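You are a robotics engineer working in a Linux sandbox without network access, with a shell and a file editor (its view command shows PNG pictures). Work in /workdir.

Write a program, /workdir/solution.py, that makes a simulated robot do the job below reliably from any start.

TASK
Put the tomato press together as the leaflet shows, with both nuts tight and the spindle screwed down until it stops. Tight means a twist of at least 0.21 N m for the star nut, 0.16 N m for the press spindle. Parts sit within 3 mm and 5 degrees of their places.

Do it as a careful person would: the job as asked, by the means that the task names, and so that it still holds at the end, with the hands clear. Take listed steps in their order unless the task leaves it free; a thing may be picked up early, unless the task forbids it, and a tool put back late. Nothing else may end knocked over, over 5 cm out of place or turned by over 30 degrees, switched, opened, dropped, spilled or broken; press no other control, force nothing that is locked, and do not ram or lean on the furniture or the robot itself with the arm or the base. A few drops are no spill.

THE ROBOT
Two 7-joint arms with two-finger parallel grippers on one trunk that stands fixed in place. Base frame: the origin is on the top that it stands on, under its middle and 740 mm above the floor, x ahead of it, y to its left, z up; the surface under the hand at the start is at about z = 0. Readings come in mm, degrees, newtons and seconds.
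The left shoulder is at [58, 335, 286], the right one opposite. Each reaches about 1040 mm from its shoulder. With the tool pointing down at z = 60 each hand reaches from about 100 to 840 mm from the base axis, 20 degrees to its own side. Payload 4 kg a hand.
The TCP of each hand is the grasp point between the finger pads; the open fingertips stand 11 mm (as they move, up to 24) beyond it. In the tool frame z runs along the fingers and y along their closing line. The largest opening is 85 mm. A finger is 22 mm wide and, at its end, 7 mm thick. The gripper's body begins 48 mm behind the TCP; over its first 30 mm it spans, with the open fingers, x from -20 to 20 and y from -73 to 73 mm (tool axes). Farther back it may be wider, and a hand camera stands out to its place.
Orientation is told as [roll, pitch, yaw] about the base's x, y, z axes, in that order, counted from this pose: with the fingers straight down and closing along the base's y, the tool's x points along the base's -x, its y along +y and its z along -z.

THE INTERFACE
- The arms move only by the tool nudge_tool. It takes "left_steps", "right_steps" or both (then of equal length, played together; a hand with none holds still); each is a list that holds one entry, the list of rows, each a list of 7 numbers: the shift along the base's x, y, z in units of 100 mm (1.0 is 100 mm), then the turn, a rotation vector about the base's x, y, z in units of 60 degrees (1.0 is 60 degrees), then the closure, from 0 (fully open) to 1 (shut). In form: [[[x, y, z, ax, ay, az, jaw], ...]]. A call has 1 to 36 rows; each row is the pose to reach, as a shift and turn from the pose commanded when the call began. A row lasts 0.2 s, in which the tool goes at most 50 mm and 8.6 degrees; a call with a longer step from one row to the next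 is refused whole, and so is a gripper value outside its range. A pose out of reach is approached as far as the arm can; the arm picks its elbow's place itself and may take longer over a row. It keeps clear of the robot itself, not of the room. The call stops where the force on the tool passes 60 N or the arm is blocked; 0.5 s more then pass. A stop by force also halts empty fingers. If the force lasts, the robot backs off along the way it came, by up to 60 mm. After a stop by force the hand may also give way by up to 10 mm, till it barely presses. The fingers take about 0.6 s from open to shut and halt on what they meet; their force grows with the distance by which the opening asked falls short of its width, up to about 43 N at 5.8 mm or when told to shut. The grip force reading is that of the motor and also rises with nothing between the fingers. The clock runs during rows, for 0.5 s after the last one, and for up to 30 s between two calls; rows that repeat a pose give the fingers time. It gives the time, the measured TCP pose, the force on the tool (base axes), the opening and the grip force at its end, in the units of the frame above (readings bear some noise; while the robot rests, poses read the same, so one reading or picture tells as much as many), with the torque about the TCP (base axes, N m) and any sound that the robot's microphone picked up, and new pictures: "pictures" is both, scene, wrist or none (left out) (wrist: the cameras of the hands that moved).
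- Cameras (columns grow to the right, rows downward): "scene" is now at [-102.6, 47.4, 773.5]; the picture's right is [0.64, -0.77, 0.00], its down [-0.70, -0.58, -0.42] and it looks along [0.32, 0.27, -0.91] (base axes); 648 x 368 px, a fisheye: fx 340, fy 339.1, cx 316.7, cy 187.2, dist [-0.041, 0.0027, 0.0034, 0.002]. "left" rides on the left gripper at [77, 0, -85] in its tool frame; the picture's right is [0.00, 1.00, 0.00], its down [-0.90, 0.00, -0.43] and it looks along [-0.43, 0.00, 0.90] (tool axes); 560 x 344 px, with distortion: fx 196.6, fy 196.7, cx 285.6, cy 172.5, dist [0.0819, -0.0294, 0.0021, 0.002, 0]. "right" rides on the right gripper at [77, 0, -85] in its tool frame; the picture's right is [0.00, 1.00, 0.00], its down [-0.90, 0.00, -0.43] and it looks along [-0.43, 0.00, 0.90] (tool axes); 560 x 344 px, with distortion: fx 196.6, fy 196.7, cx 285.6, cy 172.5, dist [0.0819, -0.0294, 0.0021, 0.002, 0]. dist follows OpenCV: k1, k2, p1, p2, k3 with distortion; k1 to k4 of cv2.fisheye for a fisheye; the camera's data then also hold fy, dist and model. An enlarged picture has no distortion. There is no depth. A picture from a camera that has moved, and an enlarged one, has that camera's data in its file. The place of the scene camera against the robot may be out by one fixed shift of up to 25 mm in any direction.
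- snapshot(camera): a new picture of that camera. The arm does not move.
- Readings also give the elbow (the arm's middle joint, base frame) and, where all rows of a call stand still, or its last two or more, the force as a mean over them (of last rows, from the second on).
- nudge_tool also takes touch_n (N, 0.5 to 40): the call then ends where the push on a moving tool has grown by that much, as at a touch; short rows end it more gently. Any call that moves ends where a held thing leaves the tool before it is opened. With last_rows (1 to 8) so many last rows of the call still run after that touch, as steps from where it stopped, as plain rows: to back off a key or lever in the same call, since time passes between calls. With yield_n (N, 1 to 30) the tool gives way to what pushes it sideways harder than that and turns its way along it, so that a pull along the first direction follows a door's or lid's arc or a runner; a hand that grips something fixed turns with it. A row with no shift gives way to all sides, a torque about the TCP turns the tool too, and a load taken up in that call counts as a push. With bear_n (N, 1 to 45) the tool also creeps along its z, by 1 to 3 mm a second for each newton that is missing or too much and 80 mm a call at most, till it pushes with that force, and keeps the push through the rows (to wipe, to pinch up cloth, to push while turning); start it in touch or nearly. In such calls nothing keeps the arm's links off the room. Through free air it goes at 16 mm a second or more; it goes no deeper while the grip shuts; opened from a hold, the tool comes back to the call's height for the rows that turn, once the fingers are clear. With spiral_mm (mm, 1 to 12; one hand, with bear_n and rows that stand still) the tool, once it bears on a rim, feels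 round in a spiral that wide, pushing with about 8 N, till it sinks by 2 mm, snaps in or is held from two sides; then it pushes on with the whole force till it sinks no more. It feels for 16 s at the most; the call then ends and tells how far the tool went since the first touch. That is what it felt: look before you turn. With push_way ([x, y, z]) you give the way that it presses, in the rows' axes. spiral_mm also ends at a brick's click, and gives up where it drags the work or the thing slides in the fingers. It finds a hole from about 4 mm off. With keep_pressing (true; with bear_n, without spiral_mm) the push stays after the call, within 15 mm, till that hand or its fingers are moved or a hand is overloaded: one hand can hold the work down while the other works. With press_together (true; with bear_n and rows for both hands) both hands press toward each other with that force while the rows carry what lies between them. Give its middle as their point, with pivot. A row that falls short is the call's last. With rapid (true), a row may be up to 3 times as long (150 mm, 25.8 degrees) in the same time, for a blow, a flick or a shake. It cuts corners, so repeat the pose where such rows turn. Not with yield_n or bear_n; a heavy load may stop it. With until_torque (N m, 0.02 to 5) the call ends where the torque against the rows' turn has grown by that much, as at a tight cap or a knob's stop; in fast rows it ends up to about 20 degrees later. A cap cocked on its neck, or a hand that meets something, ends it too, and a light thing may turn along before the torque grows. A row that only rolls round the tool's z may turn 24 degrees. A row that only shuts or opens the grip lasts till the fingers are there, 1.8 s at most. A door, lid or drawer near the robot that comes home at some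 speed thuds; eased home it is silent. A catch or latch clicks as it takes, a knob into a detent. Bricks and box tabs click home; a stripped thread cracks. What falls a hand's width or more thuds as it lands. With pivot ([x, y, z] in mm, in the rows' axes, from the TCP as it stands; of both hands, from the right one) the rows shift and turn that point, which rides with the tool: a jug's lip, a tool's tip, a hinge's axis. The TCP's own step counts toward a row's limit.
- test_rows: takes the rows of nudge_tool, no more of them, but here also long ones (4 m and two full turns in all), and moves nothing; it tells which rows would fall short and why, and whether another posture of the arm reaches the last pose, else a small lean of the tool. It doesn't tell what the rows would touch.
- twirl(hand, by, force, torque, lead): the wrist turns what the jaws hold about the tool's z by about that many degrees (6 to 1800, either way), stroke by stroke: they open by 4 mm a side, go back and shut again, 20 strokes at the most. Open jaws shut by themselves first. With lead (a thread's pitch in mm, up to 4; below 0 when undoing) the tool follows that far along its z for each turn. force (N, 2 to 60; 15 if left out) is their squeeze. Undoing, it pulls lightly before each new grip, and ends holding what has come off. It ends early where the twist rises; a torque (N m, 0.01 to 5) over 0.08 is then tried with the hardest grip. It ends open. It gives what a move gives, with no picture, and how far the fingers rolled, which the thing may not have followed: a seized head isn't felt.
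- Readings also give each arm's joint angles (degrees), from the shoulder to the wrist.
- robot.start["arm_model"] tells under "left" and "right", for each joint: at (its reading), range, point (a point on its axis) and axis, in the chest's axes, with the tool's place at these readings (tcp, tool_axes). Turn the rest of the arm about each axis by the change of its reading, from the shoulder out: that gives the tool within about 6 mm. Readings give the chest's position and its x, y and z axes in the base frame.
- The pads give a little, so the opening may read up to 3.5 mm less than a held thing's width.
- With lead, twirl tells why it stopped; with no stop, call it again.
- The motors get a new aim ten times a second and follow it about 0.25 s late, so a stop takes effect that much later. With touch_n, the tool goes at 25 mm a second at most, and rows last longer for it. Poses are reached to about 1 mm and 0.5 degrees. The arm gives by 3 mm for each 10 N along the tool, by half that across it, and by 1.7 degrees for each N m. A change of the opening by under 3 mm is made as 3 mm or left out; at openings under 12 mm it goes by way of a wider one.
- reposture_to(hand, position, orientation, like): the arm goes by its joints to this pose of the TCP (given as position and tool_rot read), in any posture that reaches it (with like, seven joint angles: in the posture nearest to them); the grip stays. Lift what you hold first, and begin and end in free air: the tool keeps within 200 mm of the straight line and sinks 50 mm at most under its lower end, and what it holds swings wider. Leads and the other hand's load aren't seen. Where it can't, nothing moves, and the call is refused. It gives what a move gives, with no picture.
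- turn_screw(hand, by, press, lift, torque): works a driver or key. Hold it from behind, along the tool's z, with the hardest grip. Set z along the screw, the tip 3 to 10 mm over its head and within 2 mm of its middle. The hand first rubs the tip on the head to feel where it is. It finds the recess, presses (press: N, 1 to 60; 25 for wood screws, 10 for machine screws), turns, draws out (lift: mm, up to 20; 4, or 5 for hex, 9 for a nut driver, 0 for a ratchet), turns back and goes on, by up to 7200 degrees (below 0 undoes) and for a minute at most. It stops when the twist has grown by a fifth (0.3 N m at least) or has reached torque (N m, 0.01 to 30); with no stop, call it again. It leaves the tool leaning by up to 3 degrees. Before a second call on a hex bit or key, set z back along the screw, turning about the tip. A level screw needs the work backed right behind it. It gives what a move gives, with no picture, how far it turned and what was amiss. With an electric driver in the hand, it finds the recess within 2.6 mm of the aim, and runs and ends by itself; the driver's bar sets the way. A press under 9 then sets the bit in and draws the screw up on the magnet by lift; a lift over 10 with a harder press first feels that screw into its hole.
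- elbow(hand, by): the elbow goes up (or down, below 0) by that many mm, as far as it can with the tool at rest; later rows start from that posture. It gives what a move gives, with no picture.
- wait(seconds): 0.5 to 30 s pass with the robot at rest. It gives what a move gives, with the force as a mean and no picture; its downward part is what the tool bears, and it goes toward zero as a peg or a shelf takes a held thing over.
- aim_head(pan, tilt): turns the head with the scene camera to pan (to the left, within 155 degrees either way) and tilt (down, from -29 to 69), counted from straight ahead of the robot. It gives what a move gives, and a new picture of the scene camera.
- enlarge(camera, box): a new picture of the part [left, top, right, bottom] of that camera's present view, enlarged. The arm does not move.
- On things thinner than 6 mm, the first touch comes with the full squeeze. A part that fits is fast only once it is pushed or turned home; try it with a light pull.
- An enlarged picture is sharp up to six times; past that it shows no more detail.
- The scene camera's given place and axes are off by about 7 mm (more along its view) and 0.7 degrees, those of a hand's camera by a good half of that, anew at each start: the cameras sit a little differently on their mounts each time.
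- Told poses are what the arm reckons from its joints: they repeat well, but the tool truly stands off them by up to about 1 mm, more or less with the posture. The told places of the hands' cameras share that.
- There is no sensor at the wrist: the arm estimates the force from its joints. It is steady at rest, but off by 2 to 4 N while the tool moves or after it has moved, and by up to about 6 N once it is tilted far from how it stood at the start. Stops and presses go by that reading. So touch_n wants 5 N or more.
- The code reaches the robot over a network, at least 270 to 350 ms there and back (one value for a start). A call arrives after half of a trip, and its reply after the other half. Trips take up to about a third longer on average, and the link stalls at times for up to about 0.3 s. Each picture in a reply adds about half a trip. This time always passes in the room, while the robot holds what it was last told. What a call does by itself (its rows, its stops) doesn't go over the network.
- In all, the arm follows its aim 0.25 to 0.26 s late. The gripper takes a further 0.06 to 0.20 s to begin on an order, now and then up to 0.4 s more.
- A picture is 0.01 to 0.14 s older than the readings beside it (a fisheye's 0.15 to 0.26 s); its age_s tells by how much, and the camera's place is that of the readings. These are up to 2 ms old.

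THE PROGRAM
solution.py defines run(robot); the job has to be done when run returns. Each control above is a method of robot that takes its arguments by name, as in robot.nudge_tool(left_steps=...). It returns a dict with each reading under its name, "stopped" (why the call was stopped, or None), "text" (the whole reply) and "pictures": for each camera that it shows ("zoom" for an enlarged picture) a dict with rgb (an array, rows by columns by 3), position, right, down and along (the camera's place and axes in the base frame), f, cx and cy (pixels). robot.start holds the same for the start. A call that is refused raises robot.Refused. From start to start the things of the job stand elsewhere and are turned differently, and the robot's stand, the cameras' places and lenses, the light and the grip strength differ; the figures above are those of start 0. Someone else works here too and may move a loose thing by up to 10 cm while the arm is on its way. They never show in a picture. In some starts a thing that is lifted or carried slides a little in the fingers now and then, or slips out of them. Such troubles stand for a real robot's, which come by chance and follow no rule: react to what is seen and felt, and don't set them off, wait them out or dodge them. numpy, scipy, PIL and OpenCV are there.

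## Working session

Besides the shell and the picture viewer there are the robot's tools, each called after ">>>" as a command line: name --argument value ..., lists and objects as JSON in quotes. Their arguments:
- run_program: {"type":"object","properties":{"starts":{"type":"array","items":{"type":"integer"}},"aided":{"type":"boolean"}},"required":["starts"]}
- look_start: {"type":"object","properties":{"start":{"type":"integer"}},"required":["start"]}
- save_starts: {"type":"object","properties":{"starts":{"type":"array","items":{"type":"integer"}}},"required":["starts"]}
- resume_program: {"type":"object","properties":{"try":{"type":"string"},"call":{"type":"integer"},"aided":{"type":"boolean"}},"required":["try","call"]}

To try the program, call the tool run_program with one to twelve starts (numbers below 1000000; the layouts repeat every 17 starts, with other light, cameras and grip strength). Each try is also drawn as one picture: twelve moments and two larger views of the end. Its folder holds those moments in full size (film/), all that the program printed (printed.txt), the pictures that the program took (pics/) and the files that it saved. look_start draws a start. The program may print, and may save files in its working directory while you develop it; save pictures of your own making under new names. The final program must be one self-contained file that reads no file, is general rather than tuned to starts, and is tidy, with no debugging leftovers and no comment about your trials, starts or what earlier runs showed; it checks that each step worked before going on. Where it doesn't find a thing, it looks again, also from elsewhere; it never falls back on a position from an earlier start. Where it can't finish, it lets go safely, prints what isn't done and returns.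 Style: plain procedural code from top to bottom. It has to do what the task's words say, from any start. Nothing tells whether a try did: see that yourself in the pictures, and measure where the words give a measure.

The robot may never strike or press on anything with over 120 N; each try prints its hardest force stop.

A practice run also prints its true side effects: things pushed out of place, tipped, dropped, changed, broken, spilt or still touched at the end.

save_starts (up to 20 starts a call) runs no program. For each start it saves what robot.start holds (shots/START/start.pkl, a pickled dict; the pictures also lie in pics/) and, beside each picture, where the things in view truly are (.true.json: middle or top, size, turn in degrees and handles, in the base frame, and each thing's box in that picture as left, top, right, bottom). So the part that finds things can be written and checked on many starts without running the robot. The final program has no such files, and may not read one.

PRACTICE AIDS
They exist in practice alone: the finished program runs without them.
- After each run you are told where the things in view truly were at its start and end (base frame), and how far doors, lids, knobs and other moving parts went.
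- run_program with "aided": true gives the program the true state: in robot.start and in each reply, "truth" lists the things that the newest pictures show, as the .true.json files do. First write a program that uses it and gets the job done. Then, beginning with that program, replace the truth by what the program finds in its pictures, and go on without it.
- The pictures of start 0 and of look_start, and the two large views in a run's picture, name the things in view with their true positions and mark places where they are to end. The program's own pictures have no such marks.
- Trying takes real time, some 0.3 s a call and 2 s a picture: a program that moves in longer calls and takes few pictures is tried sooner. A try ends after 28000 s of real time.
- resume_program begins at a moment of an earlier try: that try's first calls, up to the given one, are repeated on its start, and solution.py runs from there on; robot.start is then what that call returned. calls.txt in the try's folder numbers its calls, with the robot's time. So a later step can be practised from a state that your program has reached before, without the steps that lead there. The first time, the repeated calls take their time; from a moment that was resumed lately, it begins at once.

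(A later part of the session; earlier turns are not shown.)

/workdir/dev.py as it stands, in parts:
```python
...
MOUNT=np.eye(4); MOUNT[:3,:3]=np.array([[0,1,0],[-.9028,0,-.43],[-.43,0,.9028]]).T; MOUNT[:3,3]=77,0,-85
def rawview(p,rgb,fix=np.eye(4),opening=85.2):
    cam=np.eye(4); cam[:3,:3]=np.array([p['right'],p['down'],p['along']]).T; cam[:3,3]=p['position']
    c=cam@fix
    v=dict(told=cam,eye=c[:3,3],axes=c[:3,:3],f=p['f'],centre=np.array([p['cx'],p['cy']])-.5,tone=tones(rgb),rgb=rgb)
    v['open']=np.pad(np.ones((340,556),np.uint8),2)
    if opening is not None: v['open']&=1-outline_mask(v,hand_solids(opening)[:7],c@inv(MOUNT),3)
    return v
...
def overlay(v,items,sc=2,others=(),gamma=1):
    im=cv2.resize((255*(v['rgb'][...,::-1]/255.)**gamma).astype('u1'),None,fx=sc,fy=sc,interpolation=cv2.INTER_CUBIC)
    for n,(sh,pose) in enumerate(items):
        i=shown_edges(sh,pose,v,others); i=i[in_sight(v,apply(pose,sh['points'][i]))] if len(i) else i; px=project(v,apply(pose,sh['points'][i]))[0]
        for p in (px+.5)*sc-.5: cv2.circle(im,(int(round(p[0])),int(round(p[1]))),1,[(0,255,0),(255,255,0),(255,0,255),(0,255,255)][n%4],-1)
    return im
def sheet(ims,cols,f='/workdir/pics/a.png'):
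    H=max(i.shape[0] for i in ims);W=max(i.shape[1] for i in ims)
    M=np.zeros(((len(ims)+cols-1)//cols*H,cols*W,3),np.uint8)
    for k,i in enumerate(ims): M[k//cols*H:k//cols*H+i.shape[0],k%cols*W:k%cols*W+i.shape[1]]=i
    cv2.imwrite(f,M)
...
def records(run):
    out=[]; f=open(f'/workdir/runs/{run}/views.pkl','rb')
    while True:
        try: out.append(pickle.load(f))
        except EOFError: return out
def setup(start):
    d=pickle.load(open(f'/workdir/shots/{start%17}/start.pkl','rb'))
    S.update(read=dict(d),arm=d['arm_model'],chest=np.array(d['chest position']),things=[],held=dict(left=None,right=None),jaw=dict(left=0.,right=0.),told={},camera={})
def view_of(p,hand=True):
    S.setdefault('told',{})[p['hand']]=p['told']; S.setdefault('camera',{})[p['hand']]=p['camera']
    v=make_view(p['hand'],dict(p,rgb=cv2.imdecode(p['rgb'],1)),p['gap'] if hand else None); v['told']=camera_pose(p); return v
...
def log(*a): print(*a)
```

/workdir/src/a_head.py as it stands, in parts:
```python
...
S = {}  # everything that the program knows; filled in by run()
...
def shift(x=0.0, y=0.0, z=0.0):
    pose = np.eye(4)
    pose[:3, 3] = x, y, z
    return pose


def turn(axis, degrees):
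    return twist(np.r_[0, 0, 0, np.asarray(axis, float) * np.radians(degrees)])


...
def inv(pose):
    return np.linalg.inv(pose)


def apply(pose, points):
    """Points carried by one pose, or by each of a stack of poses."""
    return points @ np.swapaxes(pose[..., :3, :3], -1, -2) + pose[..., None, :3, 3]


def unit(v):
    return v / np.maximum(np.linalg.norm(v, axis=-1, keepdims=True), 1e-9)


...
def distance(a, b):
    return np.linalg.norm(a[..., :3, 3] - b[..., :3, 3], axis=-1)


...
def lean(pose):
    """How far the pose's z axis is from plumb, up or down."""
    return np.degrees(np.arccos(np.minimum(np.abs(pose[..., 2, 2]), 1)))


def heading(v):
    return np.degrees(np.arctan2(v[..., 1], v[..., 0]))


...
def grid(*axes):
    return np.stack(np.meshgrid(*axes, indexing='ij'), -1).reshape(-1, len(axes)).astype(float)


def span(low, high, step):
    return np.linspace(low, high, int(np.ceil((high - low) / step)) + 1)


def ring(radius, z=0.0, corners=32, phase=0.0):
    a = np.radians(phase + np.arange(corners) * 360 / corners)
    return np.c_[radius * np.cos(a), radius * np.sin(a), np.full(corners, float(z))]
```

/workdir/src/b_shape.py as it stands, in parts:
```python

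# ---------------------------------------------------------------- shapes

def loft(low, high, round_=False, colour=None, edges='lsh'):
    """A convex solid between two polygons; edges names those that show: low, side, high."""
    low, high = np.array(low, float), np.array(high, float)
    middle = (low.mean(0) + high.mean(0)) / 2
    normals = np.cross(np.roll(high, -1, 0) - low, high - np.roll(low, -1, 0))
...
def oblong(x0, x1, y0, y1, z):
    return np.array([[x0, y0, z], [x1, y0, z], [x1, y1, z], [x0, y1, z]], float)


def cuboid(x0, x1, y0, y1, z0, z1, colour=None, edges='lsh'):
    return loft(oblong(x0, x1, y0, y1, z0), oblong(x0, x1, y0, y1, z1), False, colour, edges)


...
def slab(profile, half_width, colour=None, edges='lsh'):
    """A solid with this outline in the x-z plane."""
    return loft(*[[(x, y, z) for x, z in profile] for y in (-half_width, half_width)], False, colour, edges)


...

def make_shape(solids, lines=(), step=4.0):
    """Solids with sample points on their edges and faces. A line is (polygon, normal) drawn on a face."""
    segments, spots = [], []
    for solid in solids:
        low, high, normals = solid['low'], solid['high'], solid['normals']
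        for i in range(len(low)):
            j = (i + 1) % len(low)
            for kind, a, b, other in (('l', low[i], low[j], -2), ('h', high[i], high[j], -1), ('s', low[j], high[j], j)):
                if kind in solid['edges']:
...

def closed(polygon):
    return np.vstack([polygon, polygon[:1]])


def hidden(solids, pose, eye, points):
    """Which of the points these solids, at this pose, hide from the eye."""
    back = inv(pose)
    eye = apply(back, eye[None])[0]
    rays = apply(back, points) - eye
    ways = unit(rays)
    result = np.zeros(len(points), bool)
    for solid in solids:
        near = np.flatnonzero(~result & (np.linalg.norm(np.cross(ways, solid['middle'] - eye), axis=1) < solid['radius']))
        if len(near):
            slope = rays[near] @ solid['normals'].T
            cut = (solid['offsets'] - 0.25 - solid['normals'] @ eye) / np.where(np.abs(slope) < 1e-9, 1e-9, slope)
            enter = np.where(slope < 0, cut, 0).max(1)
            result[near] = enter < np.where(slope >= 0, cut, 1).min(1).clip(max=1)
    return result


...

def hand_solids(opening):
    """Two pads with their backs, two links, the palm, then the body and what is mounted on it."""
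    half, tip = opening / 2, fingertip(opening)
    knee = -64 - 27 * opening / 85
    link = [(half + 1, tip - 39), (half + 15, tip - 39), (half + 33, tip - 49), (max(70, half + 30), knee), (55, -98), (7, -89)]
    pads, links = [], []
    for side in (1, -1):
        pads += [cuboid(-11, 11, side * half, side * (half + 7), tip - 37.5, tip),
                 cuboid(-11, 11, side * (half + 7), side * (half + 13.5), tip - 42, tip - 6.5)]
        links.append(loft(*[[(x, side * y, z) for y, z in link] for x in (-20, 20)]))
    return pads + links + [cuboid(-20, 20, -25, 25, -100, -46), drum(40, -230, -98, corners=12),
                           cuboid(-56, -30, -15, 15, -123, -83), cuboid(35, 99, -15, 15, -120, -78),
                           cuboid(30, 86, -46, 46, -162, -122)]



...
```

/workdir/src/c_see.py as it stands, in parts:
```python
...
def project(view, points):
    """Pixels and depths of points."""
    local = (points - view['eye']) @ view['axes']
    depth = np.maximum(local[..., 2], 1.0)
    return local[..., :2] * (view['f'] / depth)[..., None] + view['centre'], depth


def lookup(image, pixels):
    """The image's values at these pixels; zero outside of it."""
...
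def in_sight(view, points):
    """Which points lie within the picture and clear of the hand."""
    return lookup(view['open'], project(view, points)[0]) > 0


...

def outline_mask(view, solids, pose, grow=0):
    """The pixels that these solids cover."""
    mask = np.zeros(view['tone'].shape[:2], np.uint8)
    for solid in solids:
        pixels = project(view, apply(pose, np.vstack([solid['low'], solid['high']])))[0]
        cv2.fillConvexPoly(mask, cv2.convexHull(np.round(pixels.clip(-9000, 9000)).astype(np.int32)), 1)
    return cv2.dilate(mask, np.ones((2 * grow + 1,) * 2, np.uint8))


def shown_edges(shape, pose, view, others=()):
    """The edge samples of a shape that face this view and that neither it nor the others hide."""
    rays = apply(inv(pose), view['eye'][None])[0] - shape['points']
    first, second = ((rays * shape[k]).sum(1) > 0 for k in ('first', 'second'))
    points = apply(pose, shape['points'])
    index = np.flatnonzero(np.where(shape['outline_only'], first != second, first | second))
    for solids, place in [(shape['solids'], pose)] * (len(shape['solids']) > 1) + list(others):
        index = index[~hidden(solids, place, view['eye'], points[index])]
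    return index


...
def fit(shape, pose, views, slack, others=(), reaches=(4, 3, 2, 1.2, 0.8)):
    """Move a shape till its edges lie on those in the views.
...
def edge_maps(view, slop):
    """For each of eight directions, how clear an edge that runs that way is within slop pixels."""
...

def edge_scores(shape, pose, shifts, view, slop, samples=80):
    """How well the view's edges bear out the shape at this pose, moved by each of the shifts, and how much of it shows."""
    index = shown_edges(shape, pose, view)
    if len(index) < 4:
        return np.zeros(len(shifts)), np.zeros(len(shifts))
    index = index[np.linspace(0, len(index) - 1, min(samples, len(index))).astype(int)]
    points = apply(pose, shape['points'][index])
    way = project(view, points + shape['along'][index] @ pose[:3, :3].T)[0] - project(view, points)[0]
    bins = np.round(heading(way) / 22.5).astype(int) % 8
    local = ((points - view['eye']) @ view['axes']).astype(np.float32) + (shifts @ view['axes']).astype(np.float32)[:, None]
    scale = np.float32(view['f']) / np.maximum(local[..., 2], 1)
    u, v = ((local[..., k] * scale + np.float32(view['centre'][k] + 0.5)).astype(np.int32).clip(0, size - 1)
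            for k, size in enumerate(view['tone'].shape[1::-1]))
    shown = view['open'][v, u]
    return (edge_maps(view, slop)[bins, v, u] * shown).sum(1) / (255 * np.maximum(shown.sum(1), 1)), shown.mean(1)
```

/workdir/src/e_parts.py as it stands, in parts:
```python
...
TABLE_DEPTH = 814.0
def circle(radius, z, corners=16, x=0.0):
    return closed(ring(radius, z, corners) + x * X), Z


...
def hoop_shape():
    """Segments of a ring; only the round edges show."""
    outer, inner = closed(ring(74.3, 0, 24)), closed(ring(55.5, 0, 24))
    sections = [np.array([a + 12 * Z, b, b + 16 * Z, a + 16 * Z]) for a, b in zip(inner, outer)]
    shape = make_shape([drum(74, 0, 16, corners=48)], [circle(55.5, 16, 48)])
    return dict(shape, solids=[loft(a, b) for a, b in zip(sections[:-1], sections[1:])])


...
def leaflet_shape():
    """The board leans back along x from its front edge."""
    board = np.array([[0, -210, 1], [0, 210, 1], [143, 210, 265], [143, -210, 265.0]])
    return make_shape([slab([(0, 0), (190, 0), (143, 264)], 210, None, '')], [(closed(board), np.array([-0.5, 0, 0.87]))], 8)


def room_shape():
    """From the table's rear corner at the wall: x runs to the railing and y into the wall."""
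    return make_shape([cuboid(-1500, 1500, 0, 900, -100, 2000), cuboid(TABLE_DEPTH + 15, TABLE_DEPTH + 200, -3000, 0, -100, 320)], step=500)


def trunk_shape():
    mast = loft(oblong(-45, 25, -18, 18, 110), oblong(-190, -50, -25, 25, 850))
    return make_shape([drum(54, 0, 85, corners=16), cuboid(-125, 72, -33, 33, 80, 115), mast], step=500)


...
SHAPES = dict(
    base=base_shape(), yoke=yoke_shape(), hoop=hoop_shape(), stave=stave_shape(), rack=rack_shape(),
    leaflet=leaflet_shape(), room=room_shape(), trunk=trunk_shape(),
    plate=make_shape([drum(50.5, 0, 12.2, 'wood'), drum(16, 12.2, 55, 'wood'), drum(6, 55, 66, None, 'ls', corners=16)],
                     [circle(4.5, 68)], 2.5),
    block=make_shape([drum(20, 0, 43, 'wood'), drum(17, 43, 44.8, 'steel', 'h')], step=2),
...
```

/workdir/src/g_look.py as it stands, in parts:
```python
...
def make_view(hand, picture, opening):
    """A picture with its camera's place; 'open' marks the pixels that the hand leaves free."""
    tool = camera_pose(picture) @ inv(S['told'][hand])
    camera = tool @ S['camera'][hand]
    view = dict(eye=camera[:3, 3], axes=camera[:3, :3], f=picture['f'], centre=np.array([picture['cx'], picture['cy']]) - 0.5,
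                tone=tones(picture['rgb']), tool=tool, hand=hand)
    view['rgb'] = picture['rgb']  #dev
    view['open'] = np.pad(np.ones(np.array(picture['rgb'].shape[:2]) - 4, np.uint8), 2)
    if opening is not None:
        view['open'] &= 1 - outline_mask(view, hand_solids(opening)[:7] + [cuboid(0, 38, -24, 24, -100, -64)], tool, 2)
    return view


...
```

```bash
cd /workdir && python3 - <<'EOF'
s=open('src/c_see.py').read()
a=s.index('def outline_mask'); b=s.index('def shown_edges')
s=s[:a]+'''def ground(view, pixels, z=0.0):
    """Where the rays through these pixels come down to the height z."""
    rays = np.c_[(pixels - view['centre']) / view['f'], np.ones(len(pixels))] @ view['axes'].T
    return view['eye'] + rays * np.minimum((view['eye'][2] - z) / np.maximum(-rays[:, 2:], 1e-3), 3000)


def covered(view, blocks, grow=0):
    """The pixels that these blocks, each a list of solids with a pose, cover."""
    rows, columns = view['tone'].shape[:2]
    points = ground(view, grid(np.arange(0.5, rows, 2), np.arange(0.5, columns, 2))[:, ::-1], -20)
    mask = np.zeros(len(points), bool)
    for solids, pose in blocks:
        mask |= hidden(solids, pose, view['eye'], points)
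    mask = cv2.resize(mask.reshape(rows // 2, -1).astype(np.uint8), (columns, rows), interpolation=cv2.INTER_NEAREST)
    return cv2.dilate(mask, np.ones((2 * grow + 1,) * 2, np.uint8)) > 0


def grain(view, point):
    """The size of a pixel at this point."""
    return float(project(view, point)[1]) / view['f']


'''+s[b:]
a=s.index('def edge_scores')
s=s[:a]+'''def pixel_table(view, points, shifts):
    """Rows and columns of the points, moved by each of the shifts."""
    local = ((points - view['eye']) @ view['axes']).astype(np.float32) + (shifts @ view['axes']).astype(np.float32)[:, None]
    scale = np.float32(view['f']) / np.maximum(local[..., 2], 1)
    return tuple((local[..., k] * scale + np.float32(view['centre'][k] + 0.5)).clip(0, size - 1).astype(np.int32)
                 for k, size in zip((1, 0), view['tone'].shape))


def edge_scores(shape, pose, shifts, view, slop, samples=64):
    """How well the view's edges bear out the shape at this pose, moved by each of the shifts, and how much of it shows."""
    index = shown_edges(shape, pose, view, samples=2 * samples)
    if len(index) < 4:
        return np.zeros(len(shifts)), np.zeros(len(shifts))
    index = index[np.linspace(0, len(index) - 1, min(samples, len(index))).astype(int)]
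    points = apply(pose, shape['points'][index])
    way = project(view, points + shape['along'][index] @ pose[:3, :3].T)[0] - project(view, points)[0]
    rows, columns = pixel_table(view, points, shifts)
    shown = view['open'][rows, columns]
    clear = edge_maps(view, int(np.clip(round(slop), 1, 12)))[np.round(heading(way) / 22.5).astype(int) % 8, rows, columns]
    return (clear * shown).sum(1) / (255 * np.maximum(shown.sum(1), 1)), shown.mean(1)


def facing_spots(shape, pose, view):
    """The places and colours of those spots on a shape that face the camera."""
    eye = apply(inv(pose), view['eye'][None])[0]
    facing = (unit(eye - shape['spots']) * shape['spot_normals']).sum(1) > 0.2
    return apply(pose, shape['spots'][facing]), shape['spot_colours'][facing]


def colour_scores(shape, pose, shifts, view):
    """The share of the shape's spots that have their colour in the view, for each of the shifts."""
    points, colours = facing_spots(shape, pose, view)
    rows, columns = pixel_table(view, points, shifts)
    shown = view['open'][rows, columns]
    return (((view['colour'][rows, columns] & colours) > 0) * shown).sum(1) / np.maximum(shown.sum(1), 1)
'''
s=s.replace('''def shown_edges(shape, pose, view, others=()):''','''def shown_edges(shape, pose, view, others=(), samples=700):''')
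s=s.replace('''first | second))
''','''first | second))
    index = index[np.linspace(0, len(index) - 1, min(samples, len(index))).astype(int)]
''')
open('src/c_see.py','w').write(s)

s=open('src/b_shape.py').read()
a=s.index('def make_shape'); b=s.index('def closed')
s=s[:a]+'''def make_shape(solids, lines=(), step=4.0, spots=()):
    """Solids with sample points on their edges. A line is (polygon, normal), spots are (points, normal, colour)."""
    segments, spots = [], [(point, normal, colour) for points, normal, colour in spots for point in points]
    for solid in solids:
        low, high, normals = solid['low'], solid['high'], solid['normals']
        for i in range(len(low)):
            j = (i + 1) % len(low)
            for kind, a, b, other in (('l', low[i], low[j], -2), ('h', high[i], high[j], -1), ('s', low[j], high[j], j)):
                if kind in solid['edges']:
                    segments.append((a, b, normals[i], normals[other], kind == 's' and solid['round']))
            if solid['colour'] and (not solid['round'] or i % 4 == 0):
                for u, v in grid([0.5], [0.3, 0.7]) if solid['round'] else grid([0.25, 0.75], span(0.06, 0.94, 0.22)):
                    a, b = low[i] + u * (low[j] - low[i]), high[i] + u * (high[j] - high[i])
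                    spots.append((a + v * (b - a), normals[i], solid['colour']))
                for cap, normal in ((low, normals[-2]), (high, normals[-1])):
                    spots.append((0.7 * cap[i] + 0.3 * cap.mean(0), normal, solid['colour']))
    for polygon, normal in lines:
        segments += [(a, b, normal, normal, False) for a, b in zip(polygon[:-1], polygon[1:])]
    rows = []
    for a, b, first, second, outline_only in segments:
        count = int(max(1, round(np.linalg.norm(b - a) / step)))
        rows += [np.r_[a + (b - a) * (k + 0.5) / count, unit(b - a), first, second, outline_only] for k in range(count)]
    rows = np.array(rows).reshape(-1, 13)
    corners = np.vstack([solid[k] for solid in solids for k in ('low', 'high')])
    return dict(solids=solids, points=rows[:, :3], along=rows[:, 3:6], first=rows[:, 6:9], second=rows[:, 9:12],
                outline_only=rows[:, 12] > 0, corners=corners, middle=(corners.min(0) + corners.max(0)) / 2,
                radius=np.ptp(corners, axis=0).max() / 2, spots=np.array([spot[0] for spot in spots]),
                spot_normals=np.array([spot[1] for spot in spots]), spot_colours=np.array([spot[2] for spot in spots], np.uint8))


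'''+s[b:]
s=s.replace('''        near = np.flatnonzero(~result & (np.linalg.norm(np.cross(ways, solid['middle'] - eye), axis=1) < solid['radius']))
''','''        to_middle = solid['middle'] - eye
        near = np.flatnonzero(~result & (np.square(ways @ to_middle) > to_middle @ to_middle - solid['radius'] ** 2))
''')
s=s.replace('''# ---------------------------------------------------------------- shapes

''','''# ---------------------------------------------------------------- shapes

TABLE, WOOD, BROWN, RED, DARK, PALE, OTHER = 1, 2, 4, 8, 16, 32, 64  # the colours that pictures are sorted into


''')
open('src/b_shape.py','w').write(s)

s=open('src/e_parts.py').read()
for a,b in (("'red'","RED"),("'wood'","WOOD"),("'brown'","BROWN"),("'dark'","DARK"),("'steel'","PALE")): s=s.replace(a,b)
s=s.replace("[circle(55.5, 16, 48)])","[circle(55.5, 16, 48)], spots=[(ring(65, 16, 20), Z, PALE | DARK)])")
s=s.replace('''    return make_shape([slab([(0, 0), (190, 0), (143, 264)], 210, None, '')], [(closed(board), np.array([-0.5, 0, 0.87]))], 8)''',
'''    normal = np.array([-0.5, 0, 0.87])
    margin = np.array([[143 * part, y, 265 * part] for part, y in grid([0.06, 0.35, 0.65, 0.94], [-195, -105, 0, 105, 195])])
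    return make_shape([slab([(0, 0), (190, 0), (143, 264)], 210, None, '')], [(closed(board), normal)], 8, [(margin, normal, PALE)])''')
s=s.replace('''    return make_shape([cuboid(-1500, 1500, 0, 900, -100, 2000), cuboid(TABLE_DEPTH + 15, TABLE_DEPTH + 200, -3000, 0, -100, 320)], step=500)''',
'''    outline = oblong(0, TABLE_DEPTH, -1900, 0, 0)[[0, 3, 2, 1]]
    wall, railing = cuboid(-1500, 1500, 0, 900, -100, 2000, None, ''), cuboid(TABLE_DEPTH + 15, TABLE_DEPTH + 200, -3000, 0, -100, 320, None, '')
    inner = [grid([30, TABLE_DEPTH - 30], span(-1800, -50, 150), [0]), grid(span(50, 750, 70), [-30], [0])]
    outer = [grid([-30, TABLE_DEPTH + 30], span(-1800, -50, 150), [0]), grid(span(50, 750, 70), [30], [0])]
    return make_shape([wall, railing], [(outline + [0, 0, 0.5], Z)], 20, [(np.vstack(inner), Z, TABLE), (np.vstack(outer), Z, 255 - TABLE)])''')
s=s.replace("mast], step=500)","mast], step=500)")
s+='''

def resting(kind, rotation, support=0.0):
    """The pose of a thing so turned, with its middle over the origin and its lowest point at the support's height."""
    middle = apply(rotation, SHAPES[kind]['middle'][None])[0]
    return shift(-middle[0], -middle[1], support - apply(rotation, SHAPES[kind]['corners'])[:, 2].min()) @ rotation


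# for each kind: the ways it may rest (tilt about x, height of the support), and the turn after which it looks the same
LYING = 71.6
RESTS = dict(base=([(0, 0)], 360), yoke=([(0, 0)], 180), rack=([(0, 0)], 180), holder=([(0, 0)], 1), hoop=([(0, 0)], 1),
             plate=([(0, 0)], 1), block=([(0, 0)], 1), nut=([(0, 0)], 1), spindle=([(LYING, 0), (0, 4)], 360),
             stave=([(90, 0), (90, 12), (90, 26), (0, 0)], 180))
COUNTS = dict(base=1, yoke=1, rack=1, plate=1, hoop=1, block=1, holder=1, spindle=1, nut=2, stave=10)
'''
open('src/e_parts.py','w').write(s)

s=open('src/g_look.py').read()
s=s.replace('''        view['open'] &= 1 - outline_mask(view, hand_solids(opening)[:7] + [cuboid(0, 38, -24, 24, -100, -64)], tool, 2)''',
'''        view['open'] &= ~covered(view, [(hand_solids(opening, 15)[:7] + [cuboid(0, 38, -24, 24, -100, -66)], tool)], 2)''')
open('src/g_look.py','w').write(s)
s=open('src/b_shape.py').read()
s=s.replace("def hand_solids(opening):","def hand_solids(opening, link_width=20):").replace("for x in (-20, 20)]))","for x in (-link_width, link_width)]))")
open('src/b_shape.py','w').write(s)
s=open('dev.py').read()
s=s.replace("v['open']&=1-outline_mask(v,hand_solids(opening)[:7],c@inv(MOUNT),3)","v['open']&=~covered(v,[(hand_solids(opening)[:7],c@inv(MOUNT))],3)")
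open('dev.py','w').write(s)
EOF
cat > src/h_find.py <<'EOF'


# ---------------------------------------------------------------- finding things

def things(*kinds):
    return [thing for thing in S['things'] if thing['kind'] in kinds]


def middle_of(thing):
    return apply(thing['pose'], SHAPES[thing['kind']]['middle'][None])[0]


def blocks_of(some):
    return [(SHAPES[thing['kind']]['solids'], thing['pose']) for thing in some]


def on_table(points, margin=0.0):
    local = apply(inv(things('room')[0]['pose']), points)
    return (local[..., 0] > margin) & (local[..., 0] < TABLE_DEPTH - margin) & (local[..., 1] < -margin)


def learn_table_tone(views):
    """The table's tone in each hand's camera, from the patch in front of the trunk."""
    patch = grid(span(80, 300, 10), span(-200, 450, 10), [0])
    for hand in {view['hand'] for view in views}:
        seen = [lookup(view['tone'], project(view, patch[in_sight(view, patch)])[0]) for view in views if view['hand'] == hand]
        S['table'][hand] = np.median(np.vstack(seen), 0)


def sort_colours(view):
    """Give each pixel a colour by how its tone differs from the table's."""
    tone = cv2.GaussianBlur(view['tone'], (0, 0), 0.7) - S['table'][view['hand']].astype(np.float32)
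    for reach in (0.05, 0.03):
        plain = (np.abs(tone[::3, ::3, 1:]).max(2) < reach) & (np.abs(tone[::3, ::3, 0]) < 0.7) & (view['open'][::3, ::3] > 0)
        if plain.mean() > 0.06:
            tone -= np.median(tone[::3, ::3][plain], 0)
    bright, red, yellow = np.moveaxis(tone, 2, 0)
    blue = red + yellow < -0.085
    view['colour'] = np.select([(red > 0.3) & (yellow < 0.5 * red - 0.08), (yellow > 0.175) & (red > 0.075), (yellow > 0.055) & (red > 0.06),
                                blue & (bright < -0.05), blue | (bright > 0.3), np.abs(red) + np.abs(yellow) < 0.085],
                               [RED, WOOD, BROWN, DARK, PALE, TABLE], OTHER).astype(np.uint8)


def match(kind, pose, shifts, views, step):
    """How well edges and colours bear out a thing at the pose, moved by each of the shifts."""
    shape, total, weight = SHAPES[kind], 0.0, 0.0
    for view in views:
        slop = step / grain(view, apply(pose, shape['middle'][None])[0]) if len(views) == 1 else step / 3
        edges, shown = edge_scores(shape, pose, shifts, view, slop)
        total, weight = total + edges * colour_scores(shape, pose, shifts, view) * shown, weight + shown
    return total / (weight + 0.25)


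def close_in(kind, pose, views, reach, pivot=None):
    """The best pose within reach of this one along the table, turned about the pivot by as much as that amounts to."""
    pivot = apply(pose, SHAPES[kind]['middle'][None])[0] if pivot is None else pivot
    shifts = grid(span(-reach, reach, reach / 4), span(-reach, reach, reach / 4), [0])
    turns = np.degrees(reach / min(SHAPES[kind]['radius'], 600)) * np.array([0, -0.3, 0.3, -0.6, 0.6, -1, 1])
    poses = [shift(*pivot) @ turn(Z, a) @ shift(*-pivot) @ pose for a in turns[:1 if RESTS.get(kind, (0, 0))[1] == 1 else 7]]
    scores = np.array([match(kind, turned, shifts, views, reach / 3) for turned in poses])
    best = np.unravel_index(scores.argmax(), scores.shape)
    return shift(*shifts[best[1]]) @ poses[best[0]], scores.max()


def find_room(views):
    """The table with the wall at its end and the railing along its front."""
    shifts = grid(span(-600, 0, 24), span(500, 1500, 24), [0])
    tries = [(match('room', turn(Z, a), apply(turn(Z, a), shifts), views, 21), a) for a in span(-90, 45, 3)]
    scores, a = max(tries, key=lambda pair: pair[0].max())
    pose = turn(Z, a) @ shift(*shifts[scores.argmax()])
    for reach in (30, 10):
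        pose = close_in('room', pose, views, reach, 400 * (X + Y))[0]
    return dict(kind='room', pose=fit(SHAPES['room'], pose, views, [5, 5, 0, 0, 0, 0.5], reaches=(8, 5, 3))[0])


def find_leaflets(views):
    room = things('room')[0]['pose']
    places = apply(room, grid(span(250, 700, 20), span(-2000, -200, 20), [0]))
    turns = [room @ shift(-room[:3, 3] @ room[:3, 0], -room[:3, 3] @ room[:3, 1]) @ turn(Z, a) for a in span(-40, 40, 5)]
    scores = np.array([match('leaflet', shift(*places.mean(0)) @ turned, places - places.mean(0), views, 18) for turned in turns])
    found = []
    for _ in range(2):
        a, k = np.unravel_index(scores.argmax(), scores.shape)
        pose, score = close_in('leaflet', close_in('leaflet', shift(*places[k]) @ turns[a], views, 24)[0], views, 8)
        scores[:, np.linalg.norm(places - places[k], axis=1) < 420] = 0
        log('leaflet', score, pose[:2, 3], heading(pose[:, 0]))  #dev
        if score > 0.12:
            found.append(dict(kind='leaflet', pose=fit(SHAPES['leaflet'], pose, views, [4, 4, 0, 0, 0, 1], reaches=(6, 4, 3))[0]))
    return found
EOF
cat > t21.py <<'EOF'
from dev import *
ims=[]
for s in range(9):
    setup(s); S['table']={}; V=[view_of(p) for p in records(f'009_start{s}') if p['tag']=='survey']
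    t=time.time(); learn_table_tone(V); [sort_colours(v) for v in V]; S['things']=[find_room(V)]; t1=time.time(); S['things']+=find_leaflets(V)
    r=S['things'][0]['pose']; print(s,r[:2,3],heading(r[:,0]).round(1),round(t1-t,1),round(time.time()-t1,1))
    if s in (0,1,4,6):
        ims+=[overlay(V[k],[(SHAPES[t['kind']],t['pose']) for t in S['things']],.8) for k in (0,3,5)]
        pal=np.zeros((256,3),'u1'); pal[[1,2,4,8,16,32,64]]=[(90,90,90),(0,220,255),(0,90,150),(0,0,255),(160,0,0),(255,255,255),(0,120,0)]
        ims.append(cv2.resize(pal[V[5]['colour']]*V[5]['open'][...,None],None,fx=.8,fy=.8,interpolation=cv2.INTER_NEAREST))
sheet(ims,4)
EOF
python3 t21.py
```

```text
leaflet 0.3435683493255458 [ 419.94 -336.53] -0.5072536222020583
leaflet 0.3206500961798024 [493.74 731.55] -3.324557259798921
0 [-87.61 931.74] -0.3 1.5 1.0
leaflet 0.12667029774872912 [763.19  45.65] 51.697986495401544
leaflet 0.14779411764705883 [-96.26 420.2 ] 44.972031039006254
1 [-975.14  776.25] 45.6 1.6 1.0
leaflet 0.12470425345631503 [752.49  10.75] 48.37787969706028
leaflet 0.09309232026143792 [-29.21 346.87] 47.26632988233149
2 [-740.46  559.01] 44.2 1.7 1.1
leaflet 0.13465893399613366 [-101.27 -385.84] 8.17589300048702
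leaflet 0.05617070357554787 [-507.05  446.22] 65.55665736560324
3 [-1030.25   228.28] 42.1 1.8 0.8
leaflet 0.07275789741734014 [ 368.91 -100.04] -23.874676245397264
leaflet 0.08981809591306403 [-115.65  422.56] 46.582064660610584
4 [-648.19  610.86] 24.9 1.5 0.8
leaflet 0.13643252172663936 [ 562.43 -591.64] 36.38015167915985
leaflet 0.4296428459741153 [498.72 504.49] 0.9638140402064428
5 [ -86.27 1118.16] -0.3 1.3 0.9
leaflet 0.23427170868347336 [ 459.26 -627.28] 11.250215178126577
leaflet 0.12871982705453885 [607.15 637.07] -30.237269008501187
6 [ -88.88 1070.99] -0.0 1.6 0.9
leaflet 0.10171925133689841 [-24.77 342.27] 19.805747914254333
leaflet 0.08192778729614822 [  24.63 -312.68] 18.099994091386247
7 [-977.93  351.61] 43.7 1.8 1.0
leaflet 0.3134563629373318 [ 427.32 -488.41] 0.44366290478193043
leaflet 0.36435903195127384 [495.8  517.88] -3.485190547543714
8 [-86.25 692.6 ] -0.2 1.7 1.0
```

View /workdir/pics/a.png

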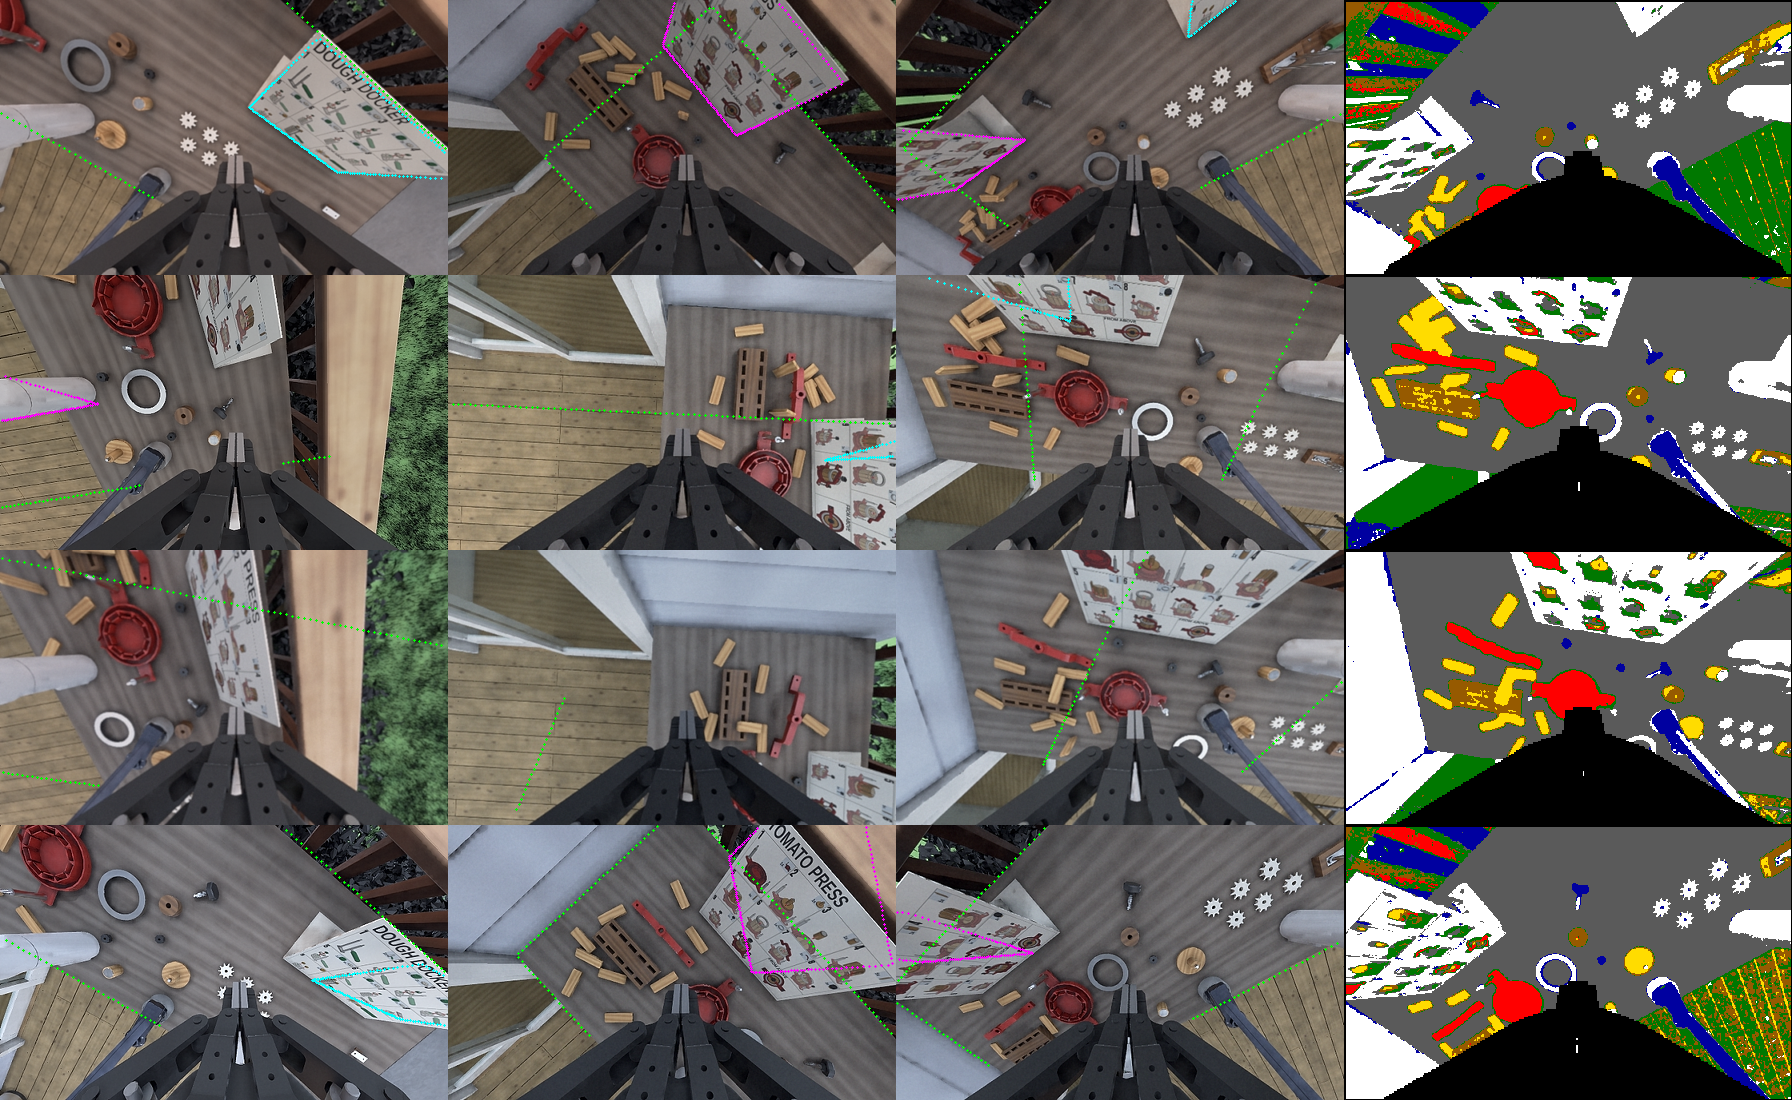

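```bash
cd /workdir && python3 - <<'EOF'
s=open('src/e_parts.py').read()
s=s.replace("    normal = np.array([-0.5, 0, 0.87])\n","").replace("[(closed(board), normal)], 8, [(margin, normal, PALE)])","[(closed(board), Z)], 8, [(margin, Z, PALE)])")
a=s.index("    inner = [grid([30"); b=s.index("def trunk_shape")
s=s[:a]+"    return make_shape([wall, railing], [(outline + 0.5 * Z, Z)], 20)\n\n\n"+s[b:]
open('src/e_parts.py','w').write(s)
s=open('src/h_find.py').read()
s=s[:s.index('def match(')]+'''def match(kind, pose, shifts, views, step):
    """How well edges and colours bear out a thing at the pose, moved by each of the shifts, to within a step."""
    shape, total, weight = SHAPES[kind], 0.0, 0.0
    for view in views:
        edges, shown = edge_scores(shape, pose, shifts, view, step / max(grain(view, apply(pose, shape['middle'][None])[0]), 0.1))
        total, weight = total + edges * colour_scores(shape, pose, shifts, view) * shown, weight + shown
    return total / (weight + 0.25)


def close_in(kind, pose, views, reach):
    """The best pose within reach of this one, moved and turned on the table."""
    middle = apply(pose, SHAPES[kind]['middle'][None])[0]
    shifts = grid(span(-reach, reach, reach / 4), span(-reach, reach, reach / 4), [0])
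    turns = np.degrees(reach / SHAPES[kind]['radius']) * np.array([0, -0.3, 0.3, -0.6, 0.6, -1, 1])
    poses = [shift(*middle) @ turn(Z, a) @ shift(*-middle) @ pose for a in turns[:1 if looks_round(kind, pose) else 7]]
    scores = np.array([match(kind, turned, shifts, views, reach / 3) for turned in poses])
    best = np.unravel_index(scores.argmax(), scores.shape)
    return shift(*shifts[best[1]]) @ poses[best[0]], scores.max()


def looks_round(kind, pose):
    return kind in ('plate', 'block', 'hoop', 'holder', 'nut', 'spindle') and lean(pose) < 10


def sweep(kind, rests, places, views, step, tile):
    """For each place on the table, the best of these resting poses and its score."""
    scores = np.zeros((len(rests), len(places[0])))
    tiles = np.floor(places[0][:, :2] / tile) @ [1, 1000]
    for part in (tiles == key for key in np.unique(tiles)):
        for n, rest in enumerate(rests):
            middle = places[n][part].mean(0)
            scores[n, part] = match(kind, shift(*middle) @ rest, places[n][part] - middle, views, step)
    best = scores.argmax(0)
    poses = np.array(rests)[best]
    poses[:, :3, 3] += np.array(places)[best, np.arange(len(best))]
    return poses, scores.max(0)


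def find_room(views):
    """The table with the wall at its end and the railing along its front, from where its colour shows."""
    axis = np.arange(-1000, 1500, 5.0)
    cells = grid(axis, axis, [0])
    seen = np.zeros(len(cells), np.uint8)
    for view in views:
        pixels, depth = project(view, cells)
        seen |= (lookup(255 * ((view['colour'] == TABLE) & view['open']), pixels) == 255) & (depth > 100) & (depth < 1000)
    seen = cv2.morphologyEx(seen.reshape(len(axis), -1), cv2.MORPH_OPEN, np.ones((9, 9), np.uint8))
    labels = cv2.connectedComponents(seen)[1].ravel()
    cells = cells[labels == 1 + np.bincount(labels)[1:].argmax()]
    across = {a: np.percentile(cells @ turn(Z, a)[:3, 0], [0.5, 99.5]) for a in span(-90, 45, 0.5)}
    a = min(across, key=lambda a: np.ptp(across[a]))
    pose = turn(Z, a) @ shift(across[a].mean() - TABLE_DEPTH / 2, np.percentile(cells @ turn(Z, a)[:3, 1], 99.7) + 5)
    return dict(kind='room', pose=fit(SHAPES['room'], pose, views, [10, 10, 0, 0, 0, 1], reaches=(20, 14, 8, 5, 3))[0])


def find_leaflets(views):
    room = things('room')[0]['pose']
    places = apply(room, grid(span(330, 700, 20), span(-2000, -200, 20), [0]))
    rests = [turn(Z, heading(room[:, 0]) + a) for a in span(-40, 40, 5)]
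    poses, scores = sweep('leaflet', rests, [places] * len(rests), views, 18, 500)
    found = []
    for _ in range(2):
        pose, score = close_in('leaflet', close_in('leaflet', poses[scores.argmax()], views, 24)[0], views, 8)
        scores[distance(poses, pose) < 420] = 0
        log('leaflet', round(score, 2), pose[:2, 3], heading(pose[:, 0]))  #dev
        if score > 0.12:
            found.append(dict(kind='leaflet', pose=fit(SHAPES['leaflet'], pose, views, [4, 4, 0, 0, 0, 1], reaches=(6, 4, 3))[0]))
    return found
'''
open('src/h_find.py','w').write(s)
EOF
python3 t21.py
```

```text
leaflet 0.4 [ 419.09 -329.11] -0.1998169900262327
leaflet 0.32 [492.92 732.34] -2.5805813551424697
0 [ -88.27 1210.71] -0.2 0.2 2.5
leaflet 0.48 [523.14 157.09] -39.79188353662286
leaflet 0.16 [-281.28 -348.07] -21.517838993018156
1 [551.56 966.12] -44.8 0.2 2.6
leaflet 0.47 [511.01 164.  ] -46.91422629273062
leaflet 0.15 [-368.22 -325.46] -31.259417384009677
2 [266.72 720.52] -46.9 0.2 2.6
leaflet 0.46 [519.06  46.08] -45.853298789059956
leaflet 0.17 [-185.34 -326.44] -45.1782882468118
3 [542.79 899.49] -44.5 0.2 2.2
leaflet 0.4 [379.7   28.81] -43.39944915855277
leaflet 0.15 [-348.12 -403.61] -35.97828152638211
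4 [410.43 891.37] -45.1 0.2 2.5
leaflet 0.42 [498.6  505.21] 1.2107952377495341
leaflet 0.14 [ 557.28 -468.34] 41.21079523774954
5 [ -93.02 1116.42] -0.1 0.2 2.4
leaflet 0.46 [501.05 535.98] -1.1947610441650667
leaflet 0.19 [ 531.99 -642.81] 31.008136951765277
6 [ -92.68 1070.6 ] 0.1 0.2 2.2
leaflet 0.32 [610.17 192.21] -51.12294999322464
leaflet 0.16 [-358.44 -402.28] -25.270073081790596
7 [547.61 965.46] -44.9 0.2 2.8
leaflet 0.31 [ 427.6 -487.7] 0.24127949970524493
leaflet 0.36 [495.3  519.21] -3.9058435888607144
8 [ -89.77 1070.45] 0.0 0.2 2.5
```

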